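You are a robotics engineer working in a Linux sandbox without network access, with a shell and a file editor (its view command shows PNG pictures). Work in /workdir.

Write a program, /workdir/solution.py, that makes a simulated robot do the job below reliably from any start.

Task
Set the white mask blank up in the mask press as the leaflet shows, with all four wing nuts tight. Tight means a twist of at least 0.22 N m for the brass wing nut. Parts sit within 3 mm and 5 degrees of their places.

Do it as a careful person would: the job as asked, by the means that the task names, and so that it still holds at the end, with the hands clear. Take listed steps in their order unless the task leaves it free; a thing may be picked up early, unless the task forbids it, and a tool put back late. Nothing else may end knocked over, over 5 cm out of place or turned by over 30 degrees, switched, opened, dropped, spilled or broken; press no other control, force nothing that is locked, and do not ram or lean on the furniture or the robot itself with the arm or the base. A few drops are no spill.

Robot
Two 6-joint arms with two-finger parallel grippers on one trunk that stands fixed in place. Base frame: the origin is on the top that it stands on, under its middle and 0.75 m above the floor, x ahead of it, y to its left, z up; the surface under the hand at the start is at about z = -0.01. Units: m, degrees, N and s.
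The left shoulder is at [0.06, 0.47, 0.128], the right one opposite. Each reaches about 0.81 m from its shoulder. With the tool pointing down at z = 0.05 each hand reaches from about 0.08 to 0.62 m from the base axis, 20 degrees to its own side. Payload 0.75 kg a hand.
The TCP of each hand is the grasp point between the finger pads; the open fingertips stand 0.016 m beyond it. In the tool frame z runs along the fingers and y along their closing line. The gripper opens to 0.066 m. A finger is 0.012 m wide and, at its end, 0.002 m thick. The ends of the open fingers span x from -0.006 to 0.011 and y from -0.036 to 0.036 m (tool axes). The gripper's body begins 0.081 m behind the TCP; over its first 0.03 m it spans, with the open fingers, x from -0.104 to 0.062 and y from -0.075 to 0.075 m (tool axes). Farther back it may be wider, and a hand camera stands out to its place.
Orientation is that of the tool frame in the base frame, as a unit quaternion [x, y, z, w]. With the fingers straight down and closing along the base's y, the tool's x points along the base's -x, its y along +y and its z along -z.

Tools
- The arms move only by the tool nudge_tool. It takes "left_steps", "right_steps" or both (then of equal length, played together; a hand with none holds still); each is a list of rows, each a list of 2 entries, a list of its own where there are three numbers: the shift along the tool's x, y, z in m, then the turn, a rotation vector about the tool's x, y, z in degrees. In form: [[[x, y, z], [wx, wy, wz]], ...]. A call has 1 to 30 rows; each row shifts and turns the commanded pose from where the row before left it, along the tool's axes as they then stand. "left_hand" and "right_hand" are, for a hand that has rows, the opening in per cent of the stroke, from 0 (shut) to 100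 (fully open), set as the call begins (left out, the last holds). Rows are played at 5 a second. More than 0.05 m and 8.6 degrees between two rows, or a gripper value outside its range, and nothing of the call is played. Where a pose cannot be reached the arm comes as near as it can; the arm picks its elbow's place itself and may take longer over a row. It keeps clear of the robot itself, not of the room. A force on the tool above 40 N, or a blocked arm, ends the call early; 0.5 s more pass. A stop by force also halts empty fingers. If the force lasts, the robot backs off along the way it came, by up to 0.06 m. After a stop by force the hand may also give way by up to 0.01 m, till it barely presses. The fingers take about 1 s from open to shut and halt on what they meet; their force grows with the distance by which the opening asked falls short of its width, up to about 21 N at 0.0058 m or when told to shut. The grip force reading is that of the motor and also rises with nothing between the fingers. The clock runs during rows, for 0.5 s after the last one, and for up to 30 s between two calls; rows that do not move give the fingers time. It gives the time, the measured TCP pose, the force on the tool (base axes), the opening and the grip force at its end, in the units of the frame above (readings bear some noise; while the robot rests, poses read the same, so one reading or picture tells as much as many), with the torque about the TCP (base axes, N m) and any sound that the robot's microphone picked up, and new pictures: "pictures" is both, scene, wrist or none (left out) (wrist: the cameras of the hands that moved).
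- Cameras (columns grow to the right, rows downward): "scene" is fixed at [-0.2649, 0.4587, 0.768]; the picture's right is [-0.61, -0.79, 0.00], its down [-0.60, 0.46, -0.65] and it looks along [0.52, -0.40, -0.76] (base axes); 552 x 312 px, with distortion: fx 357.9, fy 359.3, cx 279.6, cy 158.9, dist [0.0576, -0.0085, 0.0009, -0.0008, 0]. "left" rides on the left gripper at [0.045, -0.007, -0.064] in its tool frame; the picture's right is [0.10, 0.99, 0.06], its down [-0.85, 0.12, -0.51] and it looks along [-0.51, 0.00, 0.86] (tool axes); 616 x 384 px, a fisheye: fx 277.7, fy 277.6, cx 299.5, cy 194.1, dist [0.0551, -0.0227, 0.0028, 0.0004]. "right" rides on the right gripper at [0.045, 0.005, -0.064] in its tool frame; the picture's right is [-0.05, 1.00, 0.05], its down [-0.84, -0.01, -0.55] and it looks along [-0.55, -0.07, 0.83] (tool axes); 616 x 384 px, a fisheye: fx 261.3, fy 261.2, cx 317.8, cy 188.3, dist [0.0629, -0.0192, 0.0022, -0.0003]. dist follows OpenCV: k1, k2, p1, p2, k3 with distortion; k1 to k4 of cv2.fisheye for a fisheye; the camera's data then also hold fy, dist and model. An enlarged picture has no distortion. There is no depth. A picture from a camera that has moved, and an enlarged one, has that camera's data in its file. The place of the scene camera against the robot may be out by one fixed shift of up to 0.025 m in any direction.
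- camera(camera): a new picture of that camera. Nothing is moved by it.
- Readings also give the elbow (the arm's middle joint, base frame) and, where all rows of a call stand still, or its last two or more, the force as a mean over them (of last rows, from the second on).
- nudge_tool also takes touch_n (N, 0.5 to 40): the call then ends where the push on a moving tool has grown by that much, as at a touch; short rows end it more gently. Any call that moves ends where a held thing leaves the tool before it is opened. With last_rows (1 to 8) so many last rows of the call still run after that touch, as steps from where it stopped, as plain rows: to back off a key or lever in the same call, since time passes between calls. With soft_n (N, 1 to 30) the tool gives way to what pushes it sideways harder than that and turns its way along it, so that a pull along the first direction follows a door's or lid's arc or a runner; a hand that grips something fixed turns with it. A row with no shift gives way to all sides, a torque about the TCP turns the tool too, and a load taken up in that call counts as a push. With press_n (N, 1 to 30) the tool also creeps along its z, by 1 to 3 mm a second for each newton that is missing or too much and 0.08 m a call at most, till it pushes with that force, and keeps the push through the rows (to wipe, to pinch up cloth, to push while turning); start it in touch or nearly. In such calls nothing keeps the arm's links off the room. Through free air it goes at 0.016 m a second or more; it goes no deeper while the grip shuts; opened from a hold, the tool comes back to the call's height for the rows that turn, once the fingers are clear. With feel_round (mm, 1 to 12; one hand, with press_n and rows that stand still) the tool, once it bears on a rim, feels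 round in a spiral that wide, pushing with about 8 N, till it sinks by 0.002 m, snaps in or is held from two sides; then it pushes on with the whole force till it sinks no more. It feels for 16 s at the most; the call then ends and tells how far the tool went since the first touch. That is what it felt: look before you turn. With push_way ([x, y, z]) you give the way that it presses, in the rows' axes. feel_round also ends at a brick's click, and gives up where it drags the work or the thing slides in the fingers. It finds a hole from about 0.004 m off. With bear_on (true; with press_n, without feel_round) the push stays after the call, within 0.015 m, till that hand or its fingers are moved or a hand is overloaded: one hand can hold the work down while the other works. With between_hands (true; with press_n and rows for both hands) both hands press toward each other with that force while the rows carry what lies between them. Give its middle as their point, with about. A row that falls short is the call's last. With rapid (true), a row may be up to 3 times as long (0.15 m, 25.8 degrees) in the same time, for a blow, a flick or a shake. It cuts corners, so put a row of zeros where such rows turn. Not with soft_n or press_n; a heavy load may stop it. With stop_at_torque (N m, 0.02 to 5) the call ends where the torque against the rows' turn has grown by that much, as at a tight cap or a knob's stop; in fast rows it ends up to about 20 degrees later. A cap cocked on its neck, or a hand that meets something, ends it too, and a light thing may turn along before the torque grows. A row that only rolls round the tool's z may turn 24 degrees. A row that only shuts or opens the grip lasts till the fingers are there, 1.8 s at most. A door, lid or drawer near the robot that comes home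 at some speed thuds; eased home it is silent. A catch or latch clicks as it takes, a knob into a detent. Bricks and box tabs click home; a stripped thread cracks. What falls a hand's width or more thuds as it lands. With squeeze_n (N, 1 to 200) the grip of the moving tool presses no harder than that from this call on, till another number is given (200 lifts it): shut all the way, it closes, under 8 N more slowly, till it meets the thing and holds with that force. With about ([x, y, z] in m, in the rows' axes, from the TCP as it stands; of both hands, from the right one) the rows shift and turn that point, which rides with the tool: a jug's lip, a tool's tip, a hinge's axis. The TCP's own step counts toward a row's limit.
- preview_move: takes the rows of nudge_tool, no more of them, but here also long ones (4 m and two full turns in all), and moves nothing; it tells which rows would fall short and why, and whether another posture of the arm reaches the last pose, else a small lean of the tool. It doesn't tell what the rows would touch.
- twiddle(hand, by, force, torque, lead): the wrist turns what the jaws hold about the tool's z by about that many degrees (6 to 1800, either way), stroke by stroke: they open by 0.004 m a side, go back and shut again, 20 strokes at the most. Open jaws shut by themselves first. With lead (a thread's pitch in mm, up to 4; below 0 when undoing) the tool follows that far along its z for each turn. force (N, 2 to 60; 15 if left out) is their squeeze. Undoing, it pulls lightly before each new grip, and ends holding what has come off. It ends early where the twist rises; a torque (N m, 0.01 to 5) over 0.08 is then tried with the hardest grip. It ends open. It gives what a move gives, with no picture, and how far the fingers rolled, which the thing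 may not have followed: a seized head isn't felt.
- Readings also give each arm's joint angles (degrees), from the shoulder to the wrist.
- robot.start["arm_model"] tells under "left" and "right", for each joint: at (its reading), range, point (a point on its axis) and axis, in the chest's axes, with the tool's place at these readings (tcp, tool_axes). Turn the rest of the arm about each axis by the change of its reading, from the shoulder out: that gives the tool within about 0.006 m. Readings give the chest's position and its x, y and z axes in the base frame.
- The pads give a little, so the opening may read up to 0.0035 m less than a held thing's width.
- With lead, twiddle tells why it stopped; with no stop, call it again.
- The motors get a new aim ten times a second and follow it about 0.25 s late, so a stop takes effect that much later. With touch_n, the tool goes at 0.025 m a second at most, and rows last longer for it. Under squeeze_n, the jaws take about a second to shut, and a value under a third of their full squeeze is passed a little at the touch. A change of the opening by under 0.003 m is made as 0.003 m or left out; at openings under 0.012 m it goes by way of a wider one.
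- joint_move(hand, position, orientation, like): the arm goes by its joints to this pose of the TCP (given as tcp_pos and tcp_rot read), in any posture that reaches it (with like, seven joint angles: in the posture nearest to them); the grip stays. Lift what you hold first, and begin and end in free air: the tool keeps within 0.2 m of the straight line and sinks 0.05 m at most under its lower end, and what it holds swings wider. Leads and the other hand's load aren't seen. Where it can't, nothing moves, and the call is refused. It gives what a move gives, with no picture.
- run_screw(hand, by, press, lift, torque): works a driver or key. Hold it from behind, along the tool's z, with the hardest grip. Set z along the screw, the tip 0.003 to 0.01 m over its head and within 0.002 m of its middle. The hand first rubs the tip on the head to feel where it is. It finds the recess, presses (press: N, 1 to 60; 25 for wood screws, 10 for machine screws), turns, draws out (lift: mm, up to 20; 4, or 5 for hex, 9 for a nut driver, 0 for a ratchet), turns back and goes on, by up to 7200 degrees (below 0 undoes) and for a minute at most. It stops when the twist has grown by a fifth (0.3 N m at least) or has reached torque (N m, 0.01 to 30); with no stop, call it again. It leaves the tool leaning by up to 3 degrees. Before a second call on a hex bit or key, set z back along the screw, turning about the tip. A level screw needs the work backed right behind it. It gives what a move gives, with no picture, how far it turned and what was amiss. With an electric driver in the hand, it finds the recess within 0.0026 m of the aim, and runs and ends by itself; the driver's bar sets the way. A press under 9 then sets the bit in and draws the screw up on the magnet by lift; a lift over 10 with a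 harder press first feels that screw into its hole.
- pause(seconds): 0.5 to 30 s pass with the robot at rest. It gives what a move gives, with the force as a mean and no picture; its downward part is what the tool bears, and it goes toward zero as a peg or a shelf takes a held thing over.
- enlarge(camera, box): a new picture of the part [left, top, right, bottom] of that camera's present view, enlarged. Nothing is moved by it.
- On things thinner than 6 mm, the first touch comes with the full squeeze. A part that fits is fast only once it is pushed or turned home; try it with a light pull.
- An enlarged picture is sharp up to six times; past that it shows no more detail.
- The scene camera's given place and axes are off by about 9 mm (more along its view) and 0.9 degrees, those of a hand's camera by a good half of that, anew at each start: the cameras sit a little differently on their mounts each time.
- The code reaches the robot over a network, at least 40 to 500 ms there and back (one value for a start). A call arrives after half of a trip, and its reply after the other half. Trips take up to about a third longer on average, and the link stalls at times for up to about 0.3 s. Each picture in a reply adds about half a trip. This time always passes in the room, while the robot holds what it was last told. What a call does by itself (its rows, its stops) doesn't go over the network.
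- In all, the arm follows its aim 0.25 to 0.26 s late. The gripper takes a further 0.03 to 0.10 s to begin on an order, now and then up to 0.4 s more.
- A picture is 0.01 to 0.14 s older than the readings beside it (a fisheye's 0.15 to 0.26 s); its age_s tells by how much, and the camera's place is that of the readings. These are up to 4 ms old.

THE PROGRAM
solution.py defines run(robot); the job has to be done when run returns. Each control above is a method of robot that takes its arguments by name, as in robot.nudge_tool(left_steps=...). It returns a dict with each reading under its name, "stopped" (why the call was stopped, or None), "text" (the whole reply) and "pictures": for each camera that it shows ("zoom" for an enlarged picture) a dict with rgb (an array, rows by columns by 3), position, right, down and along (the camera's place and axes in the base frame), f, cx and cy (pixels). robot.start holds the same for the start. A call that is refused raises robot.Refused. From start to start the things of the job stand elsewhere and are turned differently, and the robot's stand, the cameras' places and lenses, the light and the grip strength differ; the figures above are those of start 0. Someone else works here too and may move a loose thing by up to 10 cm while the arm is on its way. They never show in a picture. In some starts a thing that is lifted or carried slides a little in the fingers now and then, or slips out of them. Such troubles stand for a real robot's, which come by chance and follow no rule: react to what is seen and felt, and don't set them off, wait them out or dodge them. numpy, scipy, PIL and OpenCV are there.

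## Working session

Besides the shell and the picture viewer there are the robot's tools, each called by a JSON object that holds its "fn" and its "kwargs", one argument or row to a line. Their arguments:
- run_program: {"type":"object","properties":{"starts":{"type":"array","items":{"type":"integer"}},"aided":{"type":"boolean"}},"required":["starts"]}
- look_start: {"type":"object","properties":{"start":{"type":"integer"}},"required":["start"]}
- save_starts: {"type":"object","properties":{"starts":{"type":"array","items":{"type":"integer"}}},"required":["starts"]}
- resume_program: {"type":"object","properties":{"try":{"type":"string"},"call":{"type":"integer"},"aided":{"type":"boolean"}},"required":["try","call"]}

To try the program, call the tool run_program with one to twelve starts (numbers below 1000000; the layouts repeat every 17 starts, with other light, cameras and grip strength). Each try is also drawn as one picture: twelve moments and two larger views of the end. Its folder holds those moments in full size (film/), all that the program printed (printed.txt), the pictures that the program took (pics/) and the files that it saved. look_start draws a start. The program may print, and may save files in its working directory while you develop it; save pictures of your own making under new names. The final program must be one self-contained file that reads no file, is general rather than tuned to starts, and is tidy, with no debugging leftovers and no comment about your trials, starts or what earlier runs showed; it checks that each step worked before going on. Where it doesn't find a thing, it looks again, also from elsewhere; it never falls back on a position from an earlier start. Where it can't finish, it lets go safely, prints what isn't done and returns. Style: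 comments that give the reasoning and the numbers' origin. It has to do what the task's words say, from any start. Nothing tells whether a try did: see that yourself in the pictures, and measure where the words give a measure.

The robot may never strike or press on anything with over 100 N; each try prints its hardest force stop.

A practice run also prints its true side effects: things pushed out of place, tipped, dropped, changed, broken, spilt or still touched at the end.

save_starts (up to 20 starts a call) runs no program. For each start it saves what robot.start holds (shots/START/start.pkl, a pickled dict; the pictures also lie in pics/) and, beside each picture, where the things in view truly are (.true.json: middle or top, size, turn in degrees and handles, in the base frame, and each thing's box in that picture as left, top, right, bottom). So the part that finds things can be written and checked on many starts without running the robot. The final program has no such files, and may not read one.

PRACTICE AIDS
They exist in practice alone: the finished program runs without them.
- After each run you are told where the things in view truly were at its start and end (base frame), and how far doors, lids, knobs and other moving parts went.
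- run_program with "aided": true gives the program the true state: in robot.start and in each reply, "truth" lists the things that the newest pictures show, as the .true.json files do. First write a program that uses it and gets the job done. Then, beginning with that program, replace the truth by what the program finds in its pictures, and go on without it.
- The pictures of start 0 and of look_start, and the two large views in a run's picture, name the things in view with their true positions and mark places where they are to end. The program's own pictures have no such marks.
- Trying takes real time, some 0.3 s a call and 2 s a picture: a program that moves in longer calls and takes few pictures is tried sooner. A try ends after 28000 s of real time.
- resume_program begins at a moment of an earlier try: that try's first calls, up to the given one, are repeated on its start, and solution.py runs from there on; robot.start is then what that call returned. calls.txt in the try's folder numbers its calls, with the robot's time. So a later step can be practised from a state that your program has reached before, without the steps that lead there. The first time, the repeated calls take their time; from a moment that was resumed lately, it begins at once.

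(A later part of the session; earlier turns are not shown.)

```bash
cd /workdir && cat src/a_geometry.py src/b_shapes.py src/c_parts.py
```

```text
import contextlib
import itertools
import math
from collections import namedtuple
from functools import cached_property, lru_cache, partial

import cv2
import numpy as np
from scipy.optimize import least_squares
from scipy.spatial import ConvexHull
from scipy.spatial.transform import Rotation

cv2.setNumThreads(1)

# ---------------------------------------------------------------------------
# Geometry. Lengths are in mm and angles in degrees; poses are 4 x 4 matrices.
# ---------------------------------------------------------------------------

UP = np.array([0.0, 0.0, 1.0])
norm = np.linalg.norm


def rot(vector):
    """The rotation matrix of a rotation vector."""
    return cv2.Rodrigues(np.radians(np.asarray(vector, float)))[0]


def rotvec(matrix):
    skew = np.array([matrix[2, 1] - matrix[1, 2], matrix[0, 2] - matrix[2, 0], matrix[1, 0] - matrix[0, 1]])
    angle = heading([np.trace(matrix[:3, :3]) - 1, norm(skew)])
    return angle * unit(skew) if angle < 170 else Rotation.from_matrix(matrix[:3, :3]).as_rotvec(degrees=True)


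def pose(place=(0, 0, 0), turn=(0, 0, 0)):
    """A pose from a place and a rotation vector or matrix."""
    T = np.eye(4)
    T[:3, :3] = turn if np.ndim(turn) == 2 else rot(turn)
    T[:3, 3] = place
    return T


def turned(x=0.0, y=0.0, z=0.0):
    return pose(turn=(x, y, z))


def shifted(x=0.0, y=0.0, z=0.0):
    return pose((x, y, z))


def inv(T):
    return pose(-T[:3, :3].T @ T[:3, 3], T[:3, :3].T)


def apply(T, points):
    return np.asarray(points, float) @ T[:3, :3].T + T[:3, 3]


def about(point, turn):
    """The motion that turns about a point."""
    return pose(point, turn) @ pose(-np.asarray(point, float))


def unit(v):
    return v / (norm(v, axis=-1, keepdims=True) + 1e-12)


def angle_between(a, b):
    return float(np.degrees(np.arccos(np.clip(unit(a) @ unit(b), -1, 1))))


def swing(a, b):
    """The shortest turn from direction a to direction b."""
    return unit(np.cross(a, b)) * angle_between(a, b)


def heading(v):
    return math.degrees(math.atan2(v[1], v[0]))


def tilt(T):
    return angle_between(T[:3, 2], UP)


def apart(A, B):
    """The distance and the angle between two poses."""
    return norm(A[:3, 3] - B[:3, 3]), norm(rotvec(A[:3, :3].T @ B[:3, :3]))


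def blend(A, B, share):
    """The pose part of the way from A to B."""
    turn = rotvec(A[:3, :3].T @ B[:3, :3])
    return pose(A[:3, 3] + share * (B[:3, 3] - A[:3, 3]), A[:3, :3] @ rot(share * turn))


def step_of(T):
    """A pose as six numbers: its shift and its rotation vector."""
    return np.r_[T[:3, 3], rotvec(T)]


def stepped(step):
    return pose(step[:3], step[3:])
# ---------------------------------------------------------------------------
# Shapes: edges to match in pictures, and convex solids that hide or collide.
# ---------------------------------------------------------------------------

class Shape:
    """Rows of `edges`: a point, the edge's direction, the normals of the two
    faces that meet there. An edge shows if it is a crease or lies on the
    outline. `solids` are the corner points of convex pieces."""

    def __init__(self, edges=(), solids=()):
        self.edges = np.concatenate(edges) if len(edges) else np.zeros((0, 4, 3))
        self.solids = [np.reshape(s, (-1, 3)) for s in solids]
        self.crease = np.sum(self.edges[:, 2] * self.edges[:, 3], 1) < 0.8

    def __add__(self, other):
        return Shape([self.edges, other.edges], self.solids + other.solids)

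    def moved(self, T, scale=1.0):
        edges = self.edges @ T[:3, :3].T
        edges[:, 0] = edges[:, 0] * scale + T[:3, 3]
        return Shape([edges], [apply(T, s * scale) for s in self.solids])

    @cached_property
    def corners(self):
        return np.concatenate(self.solids)

    @cached_property
    def middle(self):
        return (self.corners.min(0) + self.corners.max(0)) / 2

    @cached_property
    def radius(self):
        return norm(self.corners - self.middle, axis=1).max()

    @cached_property
    def points(self):
        """Corners and edge points, thinned to one in 2.5 mm, for collision tests."""
        points = np.vstack([self.corners, self.edges[:, 0]])
        return points[np.unique(np.round(points / 2.5), axis=0, return_index=True)[1]]

    @cached_property
    def planes(self):
        """For each solid: its face planes and a ball that holds it."""
        planes = []
        for solid in self.solids:
            # The bounding box's faces keep sharp corners from seeming to reach far out.
            bounds = np.column_stack([np.vstack([np.eye(3), -np.eye(3)]), np.r_[-solid.max(0), solid.min(0)]])
            faces = np.unique(np.vstack([ConvexHull(solid).equations, bounds]).round(4), axis=0)
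            middle = (solid.min(0) + solid.max(0)) / 2
            planes.append((faces.astype(np.float32), middle, norm(solid - middle, axis=1).max()))
        return planes

    def hides(self, points, eye, grow):
        """Which points are hidden from the eye by the solids, grown by `grow`."""
        hidden = np.zeros(len(points), bool)
        rays = eye - points
        lengths = np.sum(rays * rays, 1)
        for faces, middle, radius in self.planes:
            along = np.clip(np.sum((middle - points) * rays, 1) / lengths, 0, 1)
            near = np.flatnonzero(~hidden & (norm(points + along[:, None] * rays - middle, axis=1) < radius + grow))
            if len(near):
                height = points[near].astype(np.float32) @ faces[:, :3].T + (faces[:, 3] - grow)
                rate = rays[near].astype(np.float32) @ faces[:, :3].T + 1e-9
                cut = -height / rate
                enter = np.where(rate < 0, cut, 0).max(1).clip(0)
                leave = np.where(rate > 0, cut, 1).min(1).clip(None, 1)
                hidden[near] = enter < leave
        return hidden

    def clearance(self, points, far=30.0):
        """About how far each point is outside the solids (`far` at most)."""
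        gap = np.full(len(points), far)
        for faces, middle, radius in self.planes:
            near = np.flatnonzero(norm(points - middle, axis=1) < radius + far)
            if len(near):
                gap[near] = np.minimum(gap[near], (points[near] @ faces[:, :3].T + faces[:, 3]).max(1))
        return gap


def sample_edges(starts, ends, left, right, pitch):
    counts = np.maximum(1, np.round(norm(ends - starts, axis=1) / pitch)).astype(int)
    index = np.repeat(np.arange(len(counts)), counts)
    share = np.concatenate([(np.arange(n) + 0.5) / n for n in counts])[:, None]
    way = (ends - starts)[index]
    return np.stack([starts[index] + share * way, unit(way), left[index], right[index]], 1)


def loft(rings, pitch):
    """A solid through stacked rings of points, anticlockwise seen from the last."""
    rings = np.array(rings, float)
    ahead = np.roll(rings, -1, 1)
    walls = unit(np.cross(ahead[1:] - rings[:-1], rings[1:] - ahead[:-1]))
    caps = [unit(np.cross(rings[k], ahead[k]).sum(0)) * np.ones_like(rings[k]) for k in (0, -1)]
    faces = [-caps[0], *walls, caps[1]]
    edges = [sample_edges(rings[k], ahead[k], faces[k], faces[k + 1], pitch) for k in range(len(rings))]
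    edges += [sample_edges(rings[k], rings[k + 1], wall, np.roll(wall, 1, 0), pitch) for k, wall in enumerate(walls)]
    return Shape(edges, [rings])


def rim(ring, normal, pitch):
    """The mouth of a hole in a face; it shows whenever that face does."""
    normal = normal * np.ones_like(ring)
    return Shape([sample_edges(ring, np.roll(ring, -1, 0), normal, 0 * normal, pitch)])


def at_height(outline, z):
    return np.column_stack([outline, z * np.ones(len(outline))])


def upright(profile, y):
    """An outline in x and z, set at y."""
    return at_height(profile, y)[:, [0, 2, 1]]


def circle(diameter, n=24):
    a = np.arange(n) * 2 * np.pi / n
    return diameter / 2 * np.column_stack([np.cos(a), np.sin(a)])


def oblong(length, width):
    return np.array([[1, 1], [-1, 1], [-1, -1], [1, -1]]) * [length / 2, width / 2]


def almond(length, width, n=12):
    """The eye's outline: two circular arcs."""
    radius = (length ** 2 + width ** 2) / (4 * width)
    a = np.arcsin(length / 2 / radius) * np.linspace(1, -1, n, endpoint=False)
    arc = np.column_stack([radius * np.sin(a), radius * np.cos(a) - radius + width / 2])
    return np.vstack([arc, -arc])


def prism(outline, low, high, pitch):
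    return loft([at_height(outline, low), at_height(outline, high)], pitch)


def box(low, high):
    low, high = np.array(low, float), np.array(high, float)
    return prism(oblong(*(high - low)[:2]) + (low + high)[:2] / 2, low[2], high[2], 12)


def bore(diameter, height):
    ring = circle(diameter, 20)
    return rim(at_height(ring, height), UP, 2) + rim(at_height(ring, 0), -UP, 2)


def standing(shape, attitude, place, floor):
    """The pose of a shape that is turned like `attitude` and rests on a floor, its middle over a place."""
    middle, low = apply(attitude, shape.middle), apply(attitude, shape.corners)[:, 2].min()
    return shifted(*place[:2] - middle[:2], floor - low) @ attitude


class Thing:
    """A shape at a pose."""

    def __init__(self, shape, T, kind=None):
        self.shape, self.kind = shape, kind
        self.put(T)

    def put(self, T):
        self.pose, self.back = T, inv(T)
        self.middle, self.corners = apply(T, self.shape.middle), apply(T, self.shape.corners)
        self.low, self.high = self.corners.min(0), self.corners.max(0)

    def hides(self, points, eye, grow):
        return self.shape.hides(apply(self.back, points), apply(self.back, eye), grow)

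    def gap(self, others, far=25.0):
        """About the distance to the nearest of other things (`far` at most; below 0 if they overlap)."""
        for other in others:
            if np.maximum(self.low - other.high, other.low - self.high).max() < far:
                T = self.back @ other.pose
                far = min(self.shape.clearance(apply(T, other.shape.points), far).min(),
                          other.shape.clearance(apply(inv(T), self.shape.points), far).min())
        return far
# ---------------------------------------------------------------------------
# The parts, as measured from pictures of a set whose base plate is 224 mm
# long; one common scale is found while the job runs. A part's origin is the
# middle of its underside, with x along the mask and y toward its brow.
# ---------------------------------------------------------------------------

PLATE_TOP, DOME_TOP, STUD_TOP = 15.55, 54.23, 107.64
PLATE_FOOT = -1.8                      # the plate's rounded edge hides its foot
BOARD = 8.5                            # thickness of the board under the press
DOME_RADIUS, MASK_RADIUS, MASK_TOP = 142.45, 144.5, 33.2
BLOCK_HEIGHT, MOULD_TOP, HANDLE_TOP = 51.25, 49.9, 69.75
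BAR_HEIGHT, COLLAR_HEIGHT, HUB_HEIGHT, WINGSPAN = 11.4, 9.45, 9.48, 39.4
STUDS = oblong(152.28, 136.96)
EYES = [pose((side * 37.1, -3.84, 0), (0, 0, side * 10)) for side in (1, -1)]
EYE_RIMS = [apply(eye, at_height(almond(41.8, 19.45), 0))[:, :2] for eye in EYES]
HALF_TURN = turned(z=180)
DOWN = np.diag([-1.0, 1, -1, 1])       # the tool with its fingers straight down


def arch(x, top, radius):
    return top - radius + np.sqrt(radius ** 2 - x ** 2)


def arched_rim(outline, top, radius, pitch):
    x = outline[:, 0]
    normal = np.column_stack([x, 0 * x, arch(x, radius, radius)]) / radius
    return rim(at_height(outline, arch(x, top, radius)), normal, pitch)


def press_shape():
    x = np.linspace(90.45, -90.45, 21)
    dome = np.vstack([np.column_stack([x, arch(x, DOME_TOP, DOME_RADIUS)]), [[x[-1], PLATE_TOP], [x[0], PLATE_TOP]]])
    shape = prism(oblong(224, 174.7), 0, PLATE_TOP, 6) + loft([upright(dome, y) for y in (51.47, -51.47)], 6)
    for outline in EYE_RIMS:
        shape += arched_rim(outline, DOME_TOP, DOME_RADIUS, 3)
    for stud in STUDS:
        rings = (7.2, 22), (7.2, STUD_TOP - 1.5), (5.8, STUD_TOP)
        shape += loft([at_height(circle(d, 12) + stud, z) for d, z in rings], 2.5)
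        shape += Shape(solids=prism(circle(14.4, 8) + stud, PLATE_TOP, 22, 9).solids)
    return shape


def block_shape():
    end, body = almond(35.2, 13.3), almond(39.6, 17.9)
    rings = (end, 0), (body, 2.8), (body, BLOCK_HEIGHT - 2.8), (end, BLOCK_HEIGHT)
    return loft([at_height(*ring) for ring in rings], 2)


def mask_shape():
    half = np.array([(14, -31), (20, -31.8), (30, -36), (40, -40.4), (50, -41.5), (60, -39.5), (70, -33.5),
                     (75, -27.5), (80, -19.5), (85, -14.5), (90.2, -11), (90.2, 44), (80, 39.3), (70, 36.7),
                     (60, 35), (50, 34), (40, 33.7), (30, 34), (20, 35.3), (10, 39.5), (5, 43), (0, 48.5)])
    edges = arched_rim(np.vstack([half, half[-2::-1] * [-1, 1]]), MASK_TOP, MASK_RADIUS, 4).edges
    on_nose = (abs(edges[:, 0, 0]) < 14) & (edges[:, 0, 1] < 0)     # it stands out of the arch
    slats = [[(x, y, arch(x, MASK_TOP, MASK_RADIUS) - z) for x in (a, a + 20) for y in (-39, 39) for z in (0, 2)]
             for a in range(-90, 90, 20)]
    nose = [(0, 10, MASK_TOP), (-12, -33, MASK_TOP), (12, -33, MASK_TOP), (0, -39, MASK_TOP + 11)]
    shape = Shape([edges[~on_nose]], slats + [nose])
    for outline in EYE_RIMS:
        shape += arched_rim(outline, MASK_TOP, MASK_RADIUS, 2)
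    return shape


def mould_shape():
    body = prism(oblong(195.6, 102.5), 0, MOULD_TOP, 5)
    shape = Shape([body.edges[body.edges[:, 0, 2] > 1]], body.solids)   # the underside is hollow
    for outline in EYE_RIMS:
        shape += rim(at_height(outline, MOULD_TOP), UP, 2)
    return shape + prism(oblong(19.2, 43.75), MOULD_TOP, HANDLE_TOP, 3)


def bar_shape():
    shape = prism(oblong(18.9, 163.4), 0, BAR_HEIGHT, 3)
    for y in (68.48, -68.48):
        shape += bore(9.2, BAR_HEIGHT).moved(shifted(y=y))
    return shape


def collar_shape():
    return prism(circle(18.07, 32), 0, COLLAR_HEIGHT, 1.5) + bore(8.53, COLLAR_HEIGHT)


def nut_shape():
    profile = np.array([(8.5, 1.8), (13.3, 3), (19.7, 11.3), (19.1, 18), (16.9, 20.3), (10.7, 19.7), (6.6, 9.4)])
    wing = loft([upright(profile, y) for y in (1.67, -1.67)], 1.5)
    return prism(circle(17.06, 32), 0, HUB_HEIGHT, 1.5) + bore(8.13, HUB_HEIGHT) + wing + wing.moved(HALF_TURN)


@lru_cache(64)
def finger_shape(opening):
    """Both fingers in the tool's frame; only the edges near their tips are straight."""
    tip = [(9.29, 0, 15.2), (9.29, 0.25, 15.2), (-1.26, 0.25, 15.2), (-1.26, 0, 15.2)]
    waist = [(23.6, 4.45, -30), (16.7, 23.3, -30), (-17.6, 23.3, -30), (-17.6, 4.45, -30)]
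    root = [(x, y, z) for x in (-28, 29) for y in (6, 40) for z in (-45, -78)]
    shape = Shape()
    for side in (1, -1):
        tips, waists, roots = [(np.array(ring) + (0, opening / 2, 0)) * (1, side, 1) for ring in (tip, waist, root)]
        end = loft([waists[::side], tips[::side]], 1.2)
        shape += Shape([end.edges[end.edges[:, 0, 2] > -22]], end.solids + [np.vstack([waists, roots])])
    return shape


def palm_shape(camera):
    """The rest of the hand: rail, motor, bracket (the task's bounds) and camera."""
    return (box((-32, -75, -111), (32, 75, -78)) + box((-45, -50, -200), (45, 50, -111))
            + box((-104, -30, -111), (-32, 30, -81)) + box((-120, -30, -150), (-32, 30, -111))
            + box(camera - (17, 17, 45), camera + (17, 17, 4)))


def leaflet_shape():
    """An A3 sheet that leans back on a foot, facing -x."""
    card = loft([upright(np.array([(-96, 0), (96, 0), (38, 265)]), y) for y in (210, -210)], 12)
    x, z = card.edges[:, 0, 0], card.edges[:, 0, 2]
    return Shape([card.edges[x + 96 - z * 134 / 265 < 1]], card.solids)


class Grip:
    """A way to hold a part: `pose` is the hand's in the part's frame.

    The point `pinch` of the tool comes to `point`; the fingers close along the
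    part's y turned by `yaw` (if `endwise`, along its z), and lean about that
    line by `pitch`. A part that `swings` may turn square to the fingers."""

    def __init__(self, point, width, yaw=0, pitch=0, cost=0, fits=True, pinch=(4, 0, 13), endwise=False, swings=False):
        self.pose = pose(point, (90 * endwise, 0, yaw)) @ DOWN @ turned(y=pitch) @ inv(shifted(*pinch))
        self.width, self.cost = width, cost + (pitch / (12 if swings else 30)) ** 2
        self.fits = fits and not endwise               # whether the part may be put on the press like this
        self.settled = Grip(point, width, yaw) if swings else self


class Kind:
    """A sort of part. `colour` is above 0 for its pixels, given logarithms of
    red, green and blue; `rests` are the ways it may lie, each with the angles to
    try; `twins` are the turns that leave it the same. The jaws open `spare` mm
    wider than it is; it still goes home if it is tipped by `give` degrees."""

    def __init__(self, name, count, shape, colour, rests, twins, grips, squeeze=200, spare=12, give=0):
        self.name, self.count, self.shape, self.colour, self.rests = name, count, shape, colour, rests
        self.twins, self.round = [about(shape.middle, twin[:3, :3]) for twin in twins], len(twins) > 10
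        self.grips = sorted(grips, key=lambda grip: grip.cost)
        self.squeeze, self.spare, self.give = squeeze, spare, give
        self.cell = float(np.clip(shape.radius / 45, 0.45, 1.5))     # mm, for sweeps

    def resting(self, place, floor):
        """The poses that it may have on a floor, with its middle over a place."""
        return [standing(self.shape, turned(z=yaw) @ rest, place, floor) for rest, yaws in self.rests for yaw in yaws]


def make_kinds(scale):
    """The six sorts of part, in the leaflet's order."""
    same, flip = np.eye(4), turned(x=180)
    leans = range(-60, 61, 10)

    def sized(shape):
        return shape.moved(same, scale)

    def grips(point, width, pitches=leans, **more):
        return [Grip(np.multiply(point, scale), width * scale, pitch=pitch, **more) for pitch in pitches]

    block = Kind("eye block", 2, sized(block_shape()), lambda r, g, b: r - g - np.maximum(0.36, g - b + 0.2),
                 [(same, range(0, 180, 6)), (turned(x=90), range(0, 180, 6))],
                 [same, HALF_TURN, flip, flip @ HALF_TURN],
                 grips((0, 0, 42.5), 17.9, range(-20, 21, 10)) + grips((0, 0, 45), 17.9, cost=1)
                 + grips((0, 0, 44), 39.6, yaw=90, cost=3)
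                 + grips((0, 0, 34), 39.6, range(-90, 91, 10), yaw=90, cost=2, fits=False)
                 + grips((0, 0, BLOCK_HEIGHT / 2), BLOCK_HEIGHT, range(-40, 41, 20), cost=20, endwise=True))
    # The mask is wider than the jaws: they take the bridge of its nose through
    # both eyes, where these are as wide as a fingertip, and press it lightly.
    mask = Kind("mask", 1, sized(mask_shape()), None, [(same, range(0, 360, 5)), (turned(x=31), range(0, 360, 5))], [same],
                [grip for yaw in (90, -90) for grip in grips((0, -6.3, 28), 46, range(-30, 31, 10), yaw=yaw, swings=True)],
                squeeze=8, spare=14, give=5)
    mould = Kind("top mould", 1, sized(mould_shape()), None, [(same, range(0, 360, 4))], [same],
                 [grip for yaw, width, cost in ((90, 19.2, 0), (-90, 19.2, 0), (0, 43.75, 2), (180, 43.75, 2))
                  for grip in grips((0, 0, 57), width, range(-40, 41, 10), yaw=yaw, cost=cost)])
    bar = Kind("clamp bar", 2, sized(bar_shape()), lambda r, g, b: b - np.maximum(r + 0.3, g + 0.1),
               [(same, range(0, 180, 2))], [same, HALF_TURN, flip, flip @ HALF_TURN],
               grips((0, 0, 4.5), 18.9, (-10, 0, 10), yaw=90) + grips((0, 0, 7), 18.9, yaw=90, cost=1))
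    collar = Kind("collar", 4, sized(collar_shape()), lambda r, g, b: -0.4 - np.maximum(r, b),
                  [(same, [0]), (turned(x=90), range(0, 180, 12)), (turned(x=35), range(0, 360, 24))],
                  [turned(z=yaw) @ side for yaw in range(0, 360, 15) for side in (same, flip)],
                  grips((0, 0, 4.5), 18.07) + grips((0, 0, 7), 18.07, cost=1)
                  + grips((0, -2, COLLAR_HEIGHT / 2), COLLAR_HEIGHT, [0], cost=20, endwise=True))
    nut = Kind("wing nut", 4, sized(nut_shape()), lambda r, g, b: g - b - np.maximum(0.36, r - g + 0.1),
               [(same, range(0, 180, 8)), (turned(x=121), range(0, 360, 10)), (turned(y=37), range(0, 360, 12))],
               [same, HALF_TURN],
               grips((0, 0, 14), WINGSPAN, yaw=90, pinch=(3, 0, 7))
               + grips((0, 0, 13), WINGSPAN, yaw=90, cost=2)
               + [grip for side in (1, -1) for grip in grips((0, 0, 11.5), WINGSPAN, side * np.arange(60, 151, 10),
                                                             yaw=90, pinch=(4 + 2 * side, 0, 13), fits=False)]
               + [grip for yaw in (-20, 0, 20) for grip in grips((0, 0, 6), 17.06, yaw=yaw, cost=1)])
    return block, mask, mould, bar, collar, nut
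```

```bash
cd /workdir && cat src/d_vision.py src/e_arm.py
```

```text
# ---------------------------------------------------------------------------
# Vision: a shape's edges are slid over a picture to find it, then fitted.
# ---------------------------------------------------------------------------

class View:
    """A hand camera's picture, with the state of its arm at that moment."""

    def __init__(self, arm, picture):
        self.arm, self.rgb = arm, picture["rgb"]
        self.joints, self.opening = arm.joints_at(picture), arm.opening
        self.focus = np.array([picture["f"], picture.get("fy", picture["f"])])
        self.centre = np.array([picture["cx"], picture["cy"]])
        self.size = np.array(self.rgb.shape[1::-1])
        self.lens = None
        if picture.get("model") == "fisheye":
            angle = np.linspace(0, 1.5, 300)
            self.lens = angle, angle * np.polyval([*picture["dist"][::-1], 1], angle ** 2)

    @property
    def hand(self):
        return self.arm.hand_at(self.joints)

    @property
    def camera(self):
        return self.hand @ self.arm.mount

    @property
    def fingers(self):
        return Thing(finger_shape(round(self.opening, 1)), self.hand)

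    @cached_property
    def image(self):
        """Logarithms make an edge's strength the same in light and in shade."""
        return cv2.GaussianBlur(np.log(self.rgb.astype(np.float32) + 25), (0, 0), 0.8)

    @cached_property
    def channels(self):
        """Red, green and blue without the camera's tint; the picture's middle brightness counts as 0."""
        even = cv2.GaussianBlur(self.image, (0, 0), self.focus[0] / 900) - self.arm.tint.astype(np.float32)
        return np.moveaxis(even - np.percentile(even[::8, ::8, 1], 65), 2, 0)

    def pixels(self, points):
        """Where points of the camera's frame show."""
        if self.lens is None:
            return points[..., :2] / points[..., 2:].clip(1) * self.focus + self.centre
        angle = np.arctan2(norm(points[..., :2], axis=-1), points[..., 2])
        return unit(points[..., :2]) * np.interp(angle, *self.lens)[..., None] * self.focus + self.centre

    def project(self, points):
        return self.pixels(apply(inv(self.camera), points))

    def ray(self, pixel):
        flat = (pixel - self.centre) / self.focus
        if self.lens is not None:
            flat = unit(flat) * np.tan(np.interp(norm(flat), *self.lens[::-1]))
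        return self.camera[:3, :3] @ unit(np.append(flat, 1))

    def covers(self, pixels, margin=4):
        """Which pixels lie in the picture; a fisheye's ends in a dark ring."""
        inside = np.all((pixels > margin) & (pixels < self.size - margin), -1)
        if self.lens is not None:
            inside &= norm(pixels - self.centre, axis=-1) < 0.48 * self.size[0] - margin
        return inside

    def outline(self, things, grow=5):
        """A mask of the pixels that the things take up."""
        mask = np.zeros(self.rgb.shape[:2], np.uint8)
        for thing in things:
            for solid in thing.shape.solids:
                corners = self.project(apply(thing.pose, solid)).clip(-5000, 5000)
                cv2.fillConvexPoly(mask, cv2.convexHull(corners.astype(np.int32)), 1)
        return cv2.dilate(mask, np.ones((2 * grow + 1,) * 2, np.uint8))


def showing(shape, T, eye, others=(), most=600):
    """The edges of a shape at pose T that can be seen from the eye."""
    own_eye = apply(inv(T), eye)
    toward = unit(own_eye - shape.edges[:, 0])
    a, b = np.sum(toward * shape.edges[:, 2], 1), np.sum(toward * shape.edges[:, 3], 1)
    edges = shape.edges[(a * b < 0) | (shape.crease & (np.maximum(a, b) > 0.1))]
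    edges = edges[np.linspace(0, len(edges) - 1, min(most, len(edges))).astype(int)]
    edges = edges[~shape.hides(edges[:, 0], own_eye, -0.5)]
    for other in others:
        edges = edges[~other.hides(apply(T, edges[:, 0]), eye, 1.2)]
    return edges


def sweep(view, shape, poses, reach, cell, others=(), plane=np.eye(3)):
    """Slides each pose by up to `reach` along the plane's x and y, and gives
    (share of edges matched, best pose) for each, the best first.

    The picture is redrawn on layers parallel to the plane, where a slide of
    the shape is a plain shift whatever the perspective."""
    frame = pose(apply(poses[0], shape.middle), plane)
    camera = view.camera
    eye = apply(inv(frame), camera[:3, 3])
    steps = int(np.ceil(reach / cell))
    half = steps + int(1.25 * shape.radius / cell) + 4
    grid = np.dstack(np.meshgrid(*[np.arange(-half, half + 1) * cell] * 2)).reshape(-1, 2)
    spacing = max(3 * cell, 1.5 * cell * abs(eye[2]) / reach)
    image = cv2.GaussianBlur(view.image, (0, 0), max(0.3, 0.4 * cell * view.focus[0] / norm(eye)))
    blind = view.outline([view.fingers])

    @lru_cache(None)
    def layer(level):
        """How well each of eight edge directions is met, all over one layer."""
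        pixels = view.pixels(apply(inv(camera) @ frame, at_height(grid, level * spacing)))
        pixels = pixels.reshape(2 * half + 1, -1, 2).astype(np.float32)
        flat = cv2.remap(image, pixels, None, cv2.INTER_LINEAR, borderMode=cv2.BORDER_REPLICATE)
        unseen = ~view.covers(pixels) | (cv2.remap(blind, pixels, None, cv2.INTER_NEAREST) > 0)
        dx, dy = (cv2.Sobel(flat, -1, *order, scale=0.25) for order in ((1, 0), (0, 1)))
        xx, yy, xy = (cv2.transform(product, np.ones((1, 3))) for product in (dx * dx, dy * dy, dx * dy))
        strength, maps = (xx + yy) / (xx + yy + 0.012), []
        for angle in np.arange(8) * np.pi / 8:
            s, c = float(np.sin(angle)), float(np.cos(angle))
            met = strength * cv2.pow((s * s * xx - 2 * s * c * xy + c * c * yy) / (xx + yy + 1e-9), 4)
            met = 0.7 * cv2.dilate(met, np.ones((3, 3))) + 0.3 * met
            maps.append(np.where(unseen, np.float32(0.3), met))
        return maps

    found = []
    for T in poses:
        edges = showing(shape, T, camera[:3, 3], others, most=260)
        if len(edges) < 12:
            continue
        points = apply(inv(frame) @ T, np.stack([edges[:, 0], edges[:, 0] + edges[:, 1]]))
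        levels = np.round(points[0, :, 2] / spacing).astype(int)
        cast = eye[:2] + (points - eye)[..., :2] * ((levels * spacing - eye[2]) / (points[..., 2] - eye[2]))[..., None]
        ways = np.round(np.arctan2(*(cast[1] - cast[0]).T[::-1]) * 8 / np.pi).astype(int) % 8
        starts = np.round(cast[0] / cell).astype(int).clip(steps - half, half - steps) + half - steps
        total = np.zeros((2 * steps + 1,) * 2, np.float32)
        for level, way, (x, y) in zip(levels.tolist(), ways.tolist(), starts.tolist()):
            total += layer(level)[way][y:y + len(total), x:x + len(total)]
        _, best, _, (x, y) = cv2.minMaxLoc(total)
        found.append((best / len(edges), pose(plane @ [(x - steps) * cell, (y - steps) * cell, 0]) @ T))
    return sorted(found, key=lambda item: -item[0]) or [(0.0, poses[0])]


def match_edges(view, edges, M, reach):
    """Looks across each edge (M: shape in camera) for a near, strong step in
    colour; gives its pixel, the direction looked along and a weight."""
    points = apply(M, edges[:, 0])
    pixels = view.pixels(points)
    along = unit(view.pixels(points + 0.1 * edges[:, 1] @ M[:3, :3].T) - pixels)
    across = along[:, ::-1] * [1, -1]
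    offsets = np.arange(-reach - 2, reach + 3.0)
    lines = pixels[:, None] + offsets[:, None] * across[:, None]
    profile = sum(cv2.remap(view.image, (lines + side * along[:, None]).astype(np.float32), None,
                            cv2.INTER_LINEAR, borderMode=cv2.BORDER_REPLICATE) for side in (-1.5, 0, 1.5)) / 3
    step = norm(profile[:, 2:] - profile[:, :-2], axis=2)
    before, here, after, offsets = step[:, :-2], step[:, 1:-1], step[:, 2:], offsets[2:-2]
    peak = (here >= after) & (here > before)
    best = np.arange(len(edges)), (peak * here ** 2 / (here ** 2 + 0.01) * np.exp(-(offsets / reach) ** 2)).argmax(1)
    fine = (0.5 * (before - after) / (before - 2 * here + after - 1e-9))[best].clip(-0.5, 0.5)
    weight = peak[best] * np.clip((here[best] - 0.03) / 0.08, 0, 1)
    return pixels + (offsets[best[1]] + fine)[:, None] * across, across, weight


class Fit:
    """A shape's pose, fitted to the edges in one or more views.

    It starts at T, which is about `off` mm from the truth, and is held to T
    by `spread` (three shifts and three turns, in `axes`). `score` is the share
    of the edges that were met; `information` tells how firmly the pictures
    alone fix a step of the pose in its own frame, and `pull` which way."""

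    def __init__(self, views, shape, T, off, spread, others=(), axes=np.eye(3)):
        self.pose, self.score, self.count = T, 0.0, 0
        start = pose(apply(T, shape.middle), axes)
        cameras = [view.camera for view in views]
        hiders = [[*others, view.fingers] for view in views]
        stiffness = 1 / np.square(spread, dtype=float)
        for narrowing in (1, 0.6, 0.35, 0.2, 0):
            matches = []
            for view, camera, hiding in zip(views, cameras, hiders):
                M = inv(camera) @ self.pose
                edges = showing(shape, self.pose, camera[:3, 3], hiding)
                edges = edges[view.covers(view.pixels(apply(M, edges[:, 0])))]
                if len(edges) >= 8:
                    distance = np.median(norm(apply(M, edges[:, 0]), axis=1))
                    reach = int(np.clip(narrowing * off * view.focus[0] / distance, 3, 30))
                    matches.append((view, inv(camera), edges[:, 0], reach, *match_edges(view, edges, M, reach)))
            if not matches:
                return
            for _ in range(3):
                self.weigh(matches)
                # The prior is about the shape's middle; the step is in the shape's frame.
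                turn = axes.T @ self.pose[:3, :3]
                lever = np.radians(np.cross(np.eye(3), shape.middle)).T
                link = np.block([[turn, turn @ lever], [0 * turn, turn]])
                drift = step_of(inv(start) @ self.pose @ inv(T) @ start)
                step = np.linalg.solve(self.information + link.T * stiffness @ link,
                                       self.pull - link.T @ (stiffness * drift))
                self.pose = self.pose @ stepped(step)
        self.weigh(matches)

    def weigh(self, matches):
        self.information, self.pull, met = np.zeros((6, 6)), np.zeros(6), []
        for view, back, points, reach, found, across, weight in matches:
            M = back @ self.pose
            pixels = view.pixels(apply(M, points))
            miss = np.sum((found - pixels) * across, 1)
            slope = np.sum((view.pixels(apply(M, points + 0.1 * np.eye(3)[:, None])) - pixels) * across, 2).T / 0.1
            slope = np.hstack([slope, np.radians(np.cross(points, slope))])
            # An edge is good to half a pixel, and the models to about 0.15 mm.
            noise = np.hypot(reach / 5, 0.15 * norm(slope[:, :3], axis=1))
            trust = weight / (1 + (miss / (1.5 * noise)) ** 2) / (2 * noise) ** 2
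            self.information += slope.T * trust @ slope
            self.pull += slope.T @ (trust * miss)
            met.append(weight * np.exp(-(miss / (2.5 * noise)) ** 2))
        met = np.concatenate(met)
        self.score, self.count = met.mean(), len(met)
# ---------------------------------------------------------------------------
# An arm. "Read" poses are what the motors tell; "hand" poses are where the
# tool truly is, that is, after the joint offsets that the calibration finds.
# ---------------------------------------------------------------------------

STROKE = 66.0
STILL = [[0, 0, 0], [0, 0, 0]]


class Trouble(Exception):
    """A step did not work out."""


def spin(axis, degrees):
    """A rotation about x, y or z (0, 1, 2); quicker than the general form."""
    c, s = math.cos(math.radians(degrees)), math.sin(math.radians(degrees))
    return np.array([[[1, 0, 0], [0, c, -s], [0, s, c]],
                     [[c, 0, s], [0, 1, 0], [-s, 0, c]],
                     [[c, -s, 0], [s, c, 0], [0, 0, 1]]][axis])


def row_of(T):
    return [(T[:3, 3] / 1000).tolist(), rotvec(T).tolist()]


def camera_pose(picture):
    axes = np.column_stack([picture["right"], picture["down"], picture["along"]])
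    return pose(1000 * np.array(picture["position"]), Rotation.from_matrix(axes).as_matrix())


class Arm:
    def __init__(self, robot, name):
        self.robot, self.name, self.reply = robot, name, robot.start
        model = robot.start["arm_model"][name]
        shoulder, elbow, wrist = 1000 * np.array(model["point"])[[1, 3, 5]]
        self.side = np.sign(model["axis"][0][2])
        self.shoulder = shoulder + np.round(1000 * np.array(robot.start["chest position"]))
        self.upper, self.fore = norm(elbow - shoulder), norm(wrist - elbow)
        self.tool = norm(1000 * np.array(model["tcp"]) - wrist)
        outward = spin(2, self.side * model["at"][0])[:, 0]
        self.crook = heading([(elbow - shoulder)[2], (elbow - shoulder) @ outward]) - model["at"][1]
        self.limits = np.delete(model["range"], 2, 0).T          # the third joint is a dummy
        picture = robot.start["pictures"][name]
        self.given_mount = inv(self.read) @ camera_pose(picture)
        self.offsets, self.stand, self.mount = np.zeros(6), np.eye(4), self.given_mount
        self.palm = palm_shape(self.given_mount[:3, 3])
        self.wide = View(self, picture)
        self.home = shifted(280, self.shoulder[1], 220) @ DOWN
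        self.command = None            # the pose that the robot's rows go on from
        self.adrift = True             # whether a stop has made that pose uncertain
        self.trim = np.zeros((2, 6))   # learnt lag of each joint, going down and going up
        self.tint = np.zeros(3)        # how its camera shows white
        self.held = None               # a Thing, with its pose in the hand

    # Readings.

    def reading(self, key):
        return np.array(self.reply[f"{self.name}_{key}"])

    @property
    def read(self):
        return pose(1000 * self.reading("tcp_pos"), Rotation.from_quat(self.reading("tcp_rot")).as_matrix())

    @property
    def opening(self):
        return 1000 * float(self.reading("width"))

    @property
    def joints(self):
        return self.inverse(self.read)

    @property
    def hand(self):
        return self.hand_at(self.joints)

    @property
    def rolled(self):
        return self.side * self.joints[5]

    def joints_at(self, picture):
        """A picture's pose has one more digit than the other readings."""
        return self.inverse(camera_pose(picture) @ inv(self.given_mount))

    # Kinematics.

    def forward(self, q):
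        base = spin(2, self.side * q[0])
        fore = base @ spin(1, q[1] + q[2] - 90)
        tool = fore @ spin(0, self.side * q[3]) @ spin(1, q[4]) @ spin(0, self.side * q[5]) @ spin(1, 90)
        wrist = self.shoulder + self.upper * base @ spin(1, q[1] + self.crook)[:, 2] + self.fore * fore[:, 0]
        return pose(wrist + self.tool * tool[:, 2], tool)

    def inverse(self, T):
        """The joints for a read pose, elbow up; too far away, the arm comes out straight."""
        wrist = T[:3, 3] - self.tool * T[:3, 2] - self.shoulder
        far = (wrist @ wrist - self.upper ** 2 - self.fore ** 2) / (2 * self.upper * self.fore)
        bend = math.acos(min(1, max(-1, far)))
        lift = heading([self.upper + self.fore * math.cos(bend), self.fore * math.sin(bend)])
        q2 = heading([wrist[2], math.hypot(*wrist[:2])]) - lift - self.crook
        q3 = math.degrees(bend) + self.crook
        M = (spin(2, heading(wrist)) @ spin(1, q2 + q3 - 90)).T @ T[:3, :3] @ spin(1, -90)
        q4, q6 = heading([-M[2, 0], M[1, 0]]), heading([M[0, 2], M[0, 1]])
        q5 = heading([M[0, 0], math.hypot(M[1, 0], M[2, 0])])
        return np.array([self.side * heading(wrist), q2, q3, self.side * q4, q5, self.side * q6])

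    def burden(self, q):
        """The weight's lever on each joint, in m, taking the arm as one mass in the hand."""
        elbow = self.upper * math.sin(math.radians(q[1] + self.crook))
        fore = spin(1, q[1] + q[2] - 90)
        rolled = fore @ spin(0, self.side * q[3])
        lever = np.cross(rolled @ spin(1, q[4])[:, 0], -UP) * self.tool / 3
        outer = 0.8 * self.fore * fore[0, 0] + lever[1]
        return np.array([0, 1.3 * elbow + outer, outer, self.side * lever @ fore[:, 0], lever @ rolled[:, 1], 0]) / 1000

    def hand_at(self, q):
        return self.stand @ self.forward(q + self.offsets)

    def joints_for(self, hand):
        return self.inverse(inv(self.stand) @ hand) - self.offsets

    def slack(self, hand):
        """By how many degrees a pose keeps off joint limits, a straight elbow and a straight wrist."""
        q = self.joints_for(hand)
        return min(*(q - self.limits[0] - 3), *(self.limits[1] - q - 3), q[2] - self.crook - 12, q[4] - 12)

    def raised(self, hand, height):
        """A pose lifted to this height, and drawn in or tipped as far as the joints need."""
        if height <= hand[2, 3]:
            return hand
        hand = shifted(z=height - hand[2, 3]) @ hand
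        wrist = apply(hand, (0, 0, -self.tool)) - self.shoulder
        excess = norm(wrist[:2]) - math.sqrt((0.98 * (self.upper + self.fore)) ** 2 - wrist[2] ** 2)
        q = self.joints_for(shifted(*-max(excess, 0) * unit(wrist[:2])) @ hand)
        return self.hand_at(q.clip(self.limits[0] + 3, self.limits[1] - 3))

    def stretched(self, hand, most):
        """A pose tipped about the fingertips, by `most` degrees at most, till it is within reach."""
        tips = apply(hand, (4, 0, 15))
        across = unit(np.cross(tips - self.shoulder, UP))
        poses = (about(tips, angle * across) @ hand for angle in range(most + 1))
        return next((T for T in poses if most and self.slack(T) > 3), hand)

    def bulk(self, opening, load):
        """The fingers, the rest of the hand and its load, as things in the hand's frame."""
        return [Thing(finger_shape(round(opening)), np.eye(4)), Thing(self.palm, np.eye(4)), *filter(None, [load])]

    def allows(self, hand):
        """Asks the robot whether it would go to a pose, as it keeps its own distance from its body."""
        corners = [self.joints, *map(self.joints_for, (self.home, self.raised(hand, 170), hand))]
        poses = [self.command] + [self.forward(q) for a, b in zip(corners, corners[1:]) for q in np.linspace(a, b, 5)[1:]]
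        rows = [row_of(inv(a) @ b) for a, b in zip(poses, poses[1:])]
        return "body" not in self.robot.preview_move(**{f"{self.name}_steps": rows})["text"]

    # Motion.

    def aim(self, q, way):
        """The command that brings the joints to q when they move `way` (-1 to 1).

        They sag in step with their burden and trail by their friction, which
        at the shoulder alone makes up to 16 mm between going up and down."""
        burden = self.burden(q)
        sag = -np.array([0, 2.2, 2.7, 2.0, 2.0, 0]) * burden
        friction = np.array([0.22, 0.25, 0.15, 0.06, 0.1, 0.35]) + 0.75 * abs(burden)
        return q + sag + friction * way + (self.trim[0] * (1 - way) + self.trim[1] * (1 + way)) / 2

    def anchor(self):
        """Rows are relative; this move on the spot tells what they are relative to."""
        self.command, self.adrift = self.forward(self.aim(self.joints, 0)), False
        self.reply = self.robot.joint_move(
            hand=self.name, position=(self.command[:3, 3] / 1000).tolist(), like=self.reading("joint angles").tolist(),
            orientation=Rotation.from_matrix(self.command[:3, :3]).as_quat().tolist())

    def play(self, rows, **options):
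        """Plays rows; gives whether all of them ran."""
        self.reply = self.robot.nudge_tool(**{f"{self.name}_steps": rows}, **options)
        if self.reply["stopped"] or "short" in self.reply["text"]:
            note('STOP', self.reply["stopped"], [l for l in self.reply["text"].split('\n') if 'short' in l])  #dev
            self.command, self.adrift = self.forward(self.aim(self.joints, 0)), True
            return False
        for shift, turn in rows:
            self.command = self.command @ pose(1000 * np.array(shift), turn)
        return True

    def rows_along(self, path, pace):
        """Rows through a list of joint vectors, at `pace` mm and 7.5 degrees a row at most."""
        rows, at, command = [], self.joints, self.command
        for goal in path:
            way = np.clip((goal - at) / 0.08, -1, 1)
            coarse = [self.forward(q) for q in np.linspace(at, goal, 7)]
            count = math.ceil(6 * max(max(np.divide(apart(*pair), (pace, 7.5))) for pair in zip(coarse, coarse[1:])))
            for q in np.linspace(at, goal, max(count, 1) + 1)[1:]:
                following = self.forward(self.aim(q, way))
                parts = math.ceil(max(np.divide(apart(command, following), (49, 8.5))) + 1e-9)
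                for share in range(parts, 0, -1):
                    step = stepped(step_of(inv(command) @ blend(command, following, 1 / share)))
                    rows.append(row_of(step))
                    command = command @ step
            at = goal
        return rows, way

    def follow(self, path, pace=30.0, free=True, **options):
        """Moves through joint vectors. In `free` air, what is left over trims later moves."""
        rows, way = self.rows_along(path, pace)
        for first in range(0, len(rows), 30):
            if not self.play(rows[first:first + 30], **options):
                raise Trouble(f"the {self.name} arm was stopped")
        STOPS.append((self.name, free, self.held is not None, path[-1], way, self.inverse(self.command), self.joints, len(rows)))  #dev
        if free:
            self.trim += 0.4 * np.clip(path[-1] - self.joints, -0.8, 0.8) * np.array([1.3 - way, 1.3 + way]) / 2.3

    def line(self, goal):
        """The joint vectors along a straight way to a hand pose."""
        count = math.ceil(max(np.divide(apart(self.hand, goal), (15, 8))) + 1e-9)
        return [self.joints_for(blend(self.hand, goal, k / count)) for k in range(1, count + 1)]

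    def slide(self, goal, pace=15.0, free=True):
        if self.slack(goal) < -2:
            raise Trouble(f"the {self.name} arm does not reach")
        self.follow(self.line(goal), pace, free)

    def settle(self, goal, within=0.6, tries=8):
        """Each move ends some 0.7 mm off by chance, so go again till it is near enough."""
        for n in range(tries):
            self.slide(goal)
            miss = apply(self.hand, (0, 0, 15)) - apply(goal, (0, 0, 15))
            if norm(miss * (1, 1, 0.6)) < within:
                break
        note('settle', n + 1, miss)  #dev

    def relax(self):
        """Takes the friction's allowance out of the command, which would make the hand creep on."""
        self.play([row_of(inv(self.command) @ self.forward(self.aim(self.joints, 0)))])

    def roll(self, angle, pace=23.0, **options):
        """Turns the wrist alone; clockwise, seen from above, is positive."""
        count = math.ceil(abs(angle) / pace + 1e-9)
        return self.play([[[0, 0, 0], [0, 0, angle / count]]] * count, **options)

    def grip(self, opening, squeeze=200):
        """Sets the jaws and gives them the time to get there."""
        rows = [STILL] * (2 + int(abs(opening - self.opening) / 12) + 4 * (squeeze < 200))
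        self.play(rows, **{f"{self.name}_hand": float(np.clip(100 * opening / STROKE, 0, 100))}, squeeze_n=squeeze)

    # Pictures.

    def look(self):
        """The whole fisheye picture; a row of rest first, as pictures are up to 0.26 s old."""
        self.play([STILL], pictures="wrist")
        return View(self, self.reply["pictures"][self.name])

    def zoom(self, points, margin=12):
        """An enlarged picture of the square that holds the points, as far as it can."""
        self.play([STILL])
        size = self.wide.size
        pixels = self.wide.pixels(apply(inv(self.hand @ self.mount), points)).clip(0, size)
        half = int(np.clip(np.ptp(pixels, axis=0).max() / 2 + margin, 52, size[1] / 2))
        x, y = np.clip((pixels.min(0) + pixels.max(0)) / 2, half, size - half).astype(int).tolist()
        reply = self.robot.enlarge(camera=self.name, box=[x - half, y - half, x + half, y + half])
        return View(self, reply["pictures"]["zoom"])

    def glance(self):
        """A picture of the fingertips and all round them."""
        return self.zoom([self.hand[:3, 3]], 200)
```

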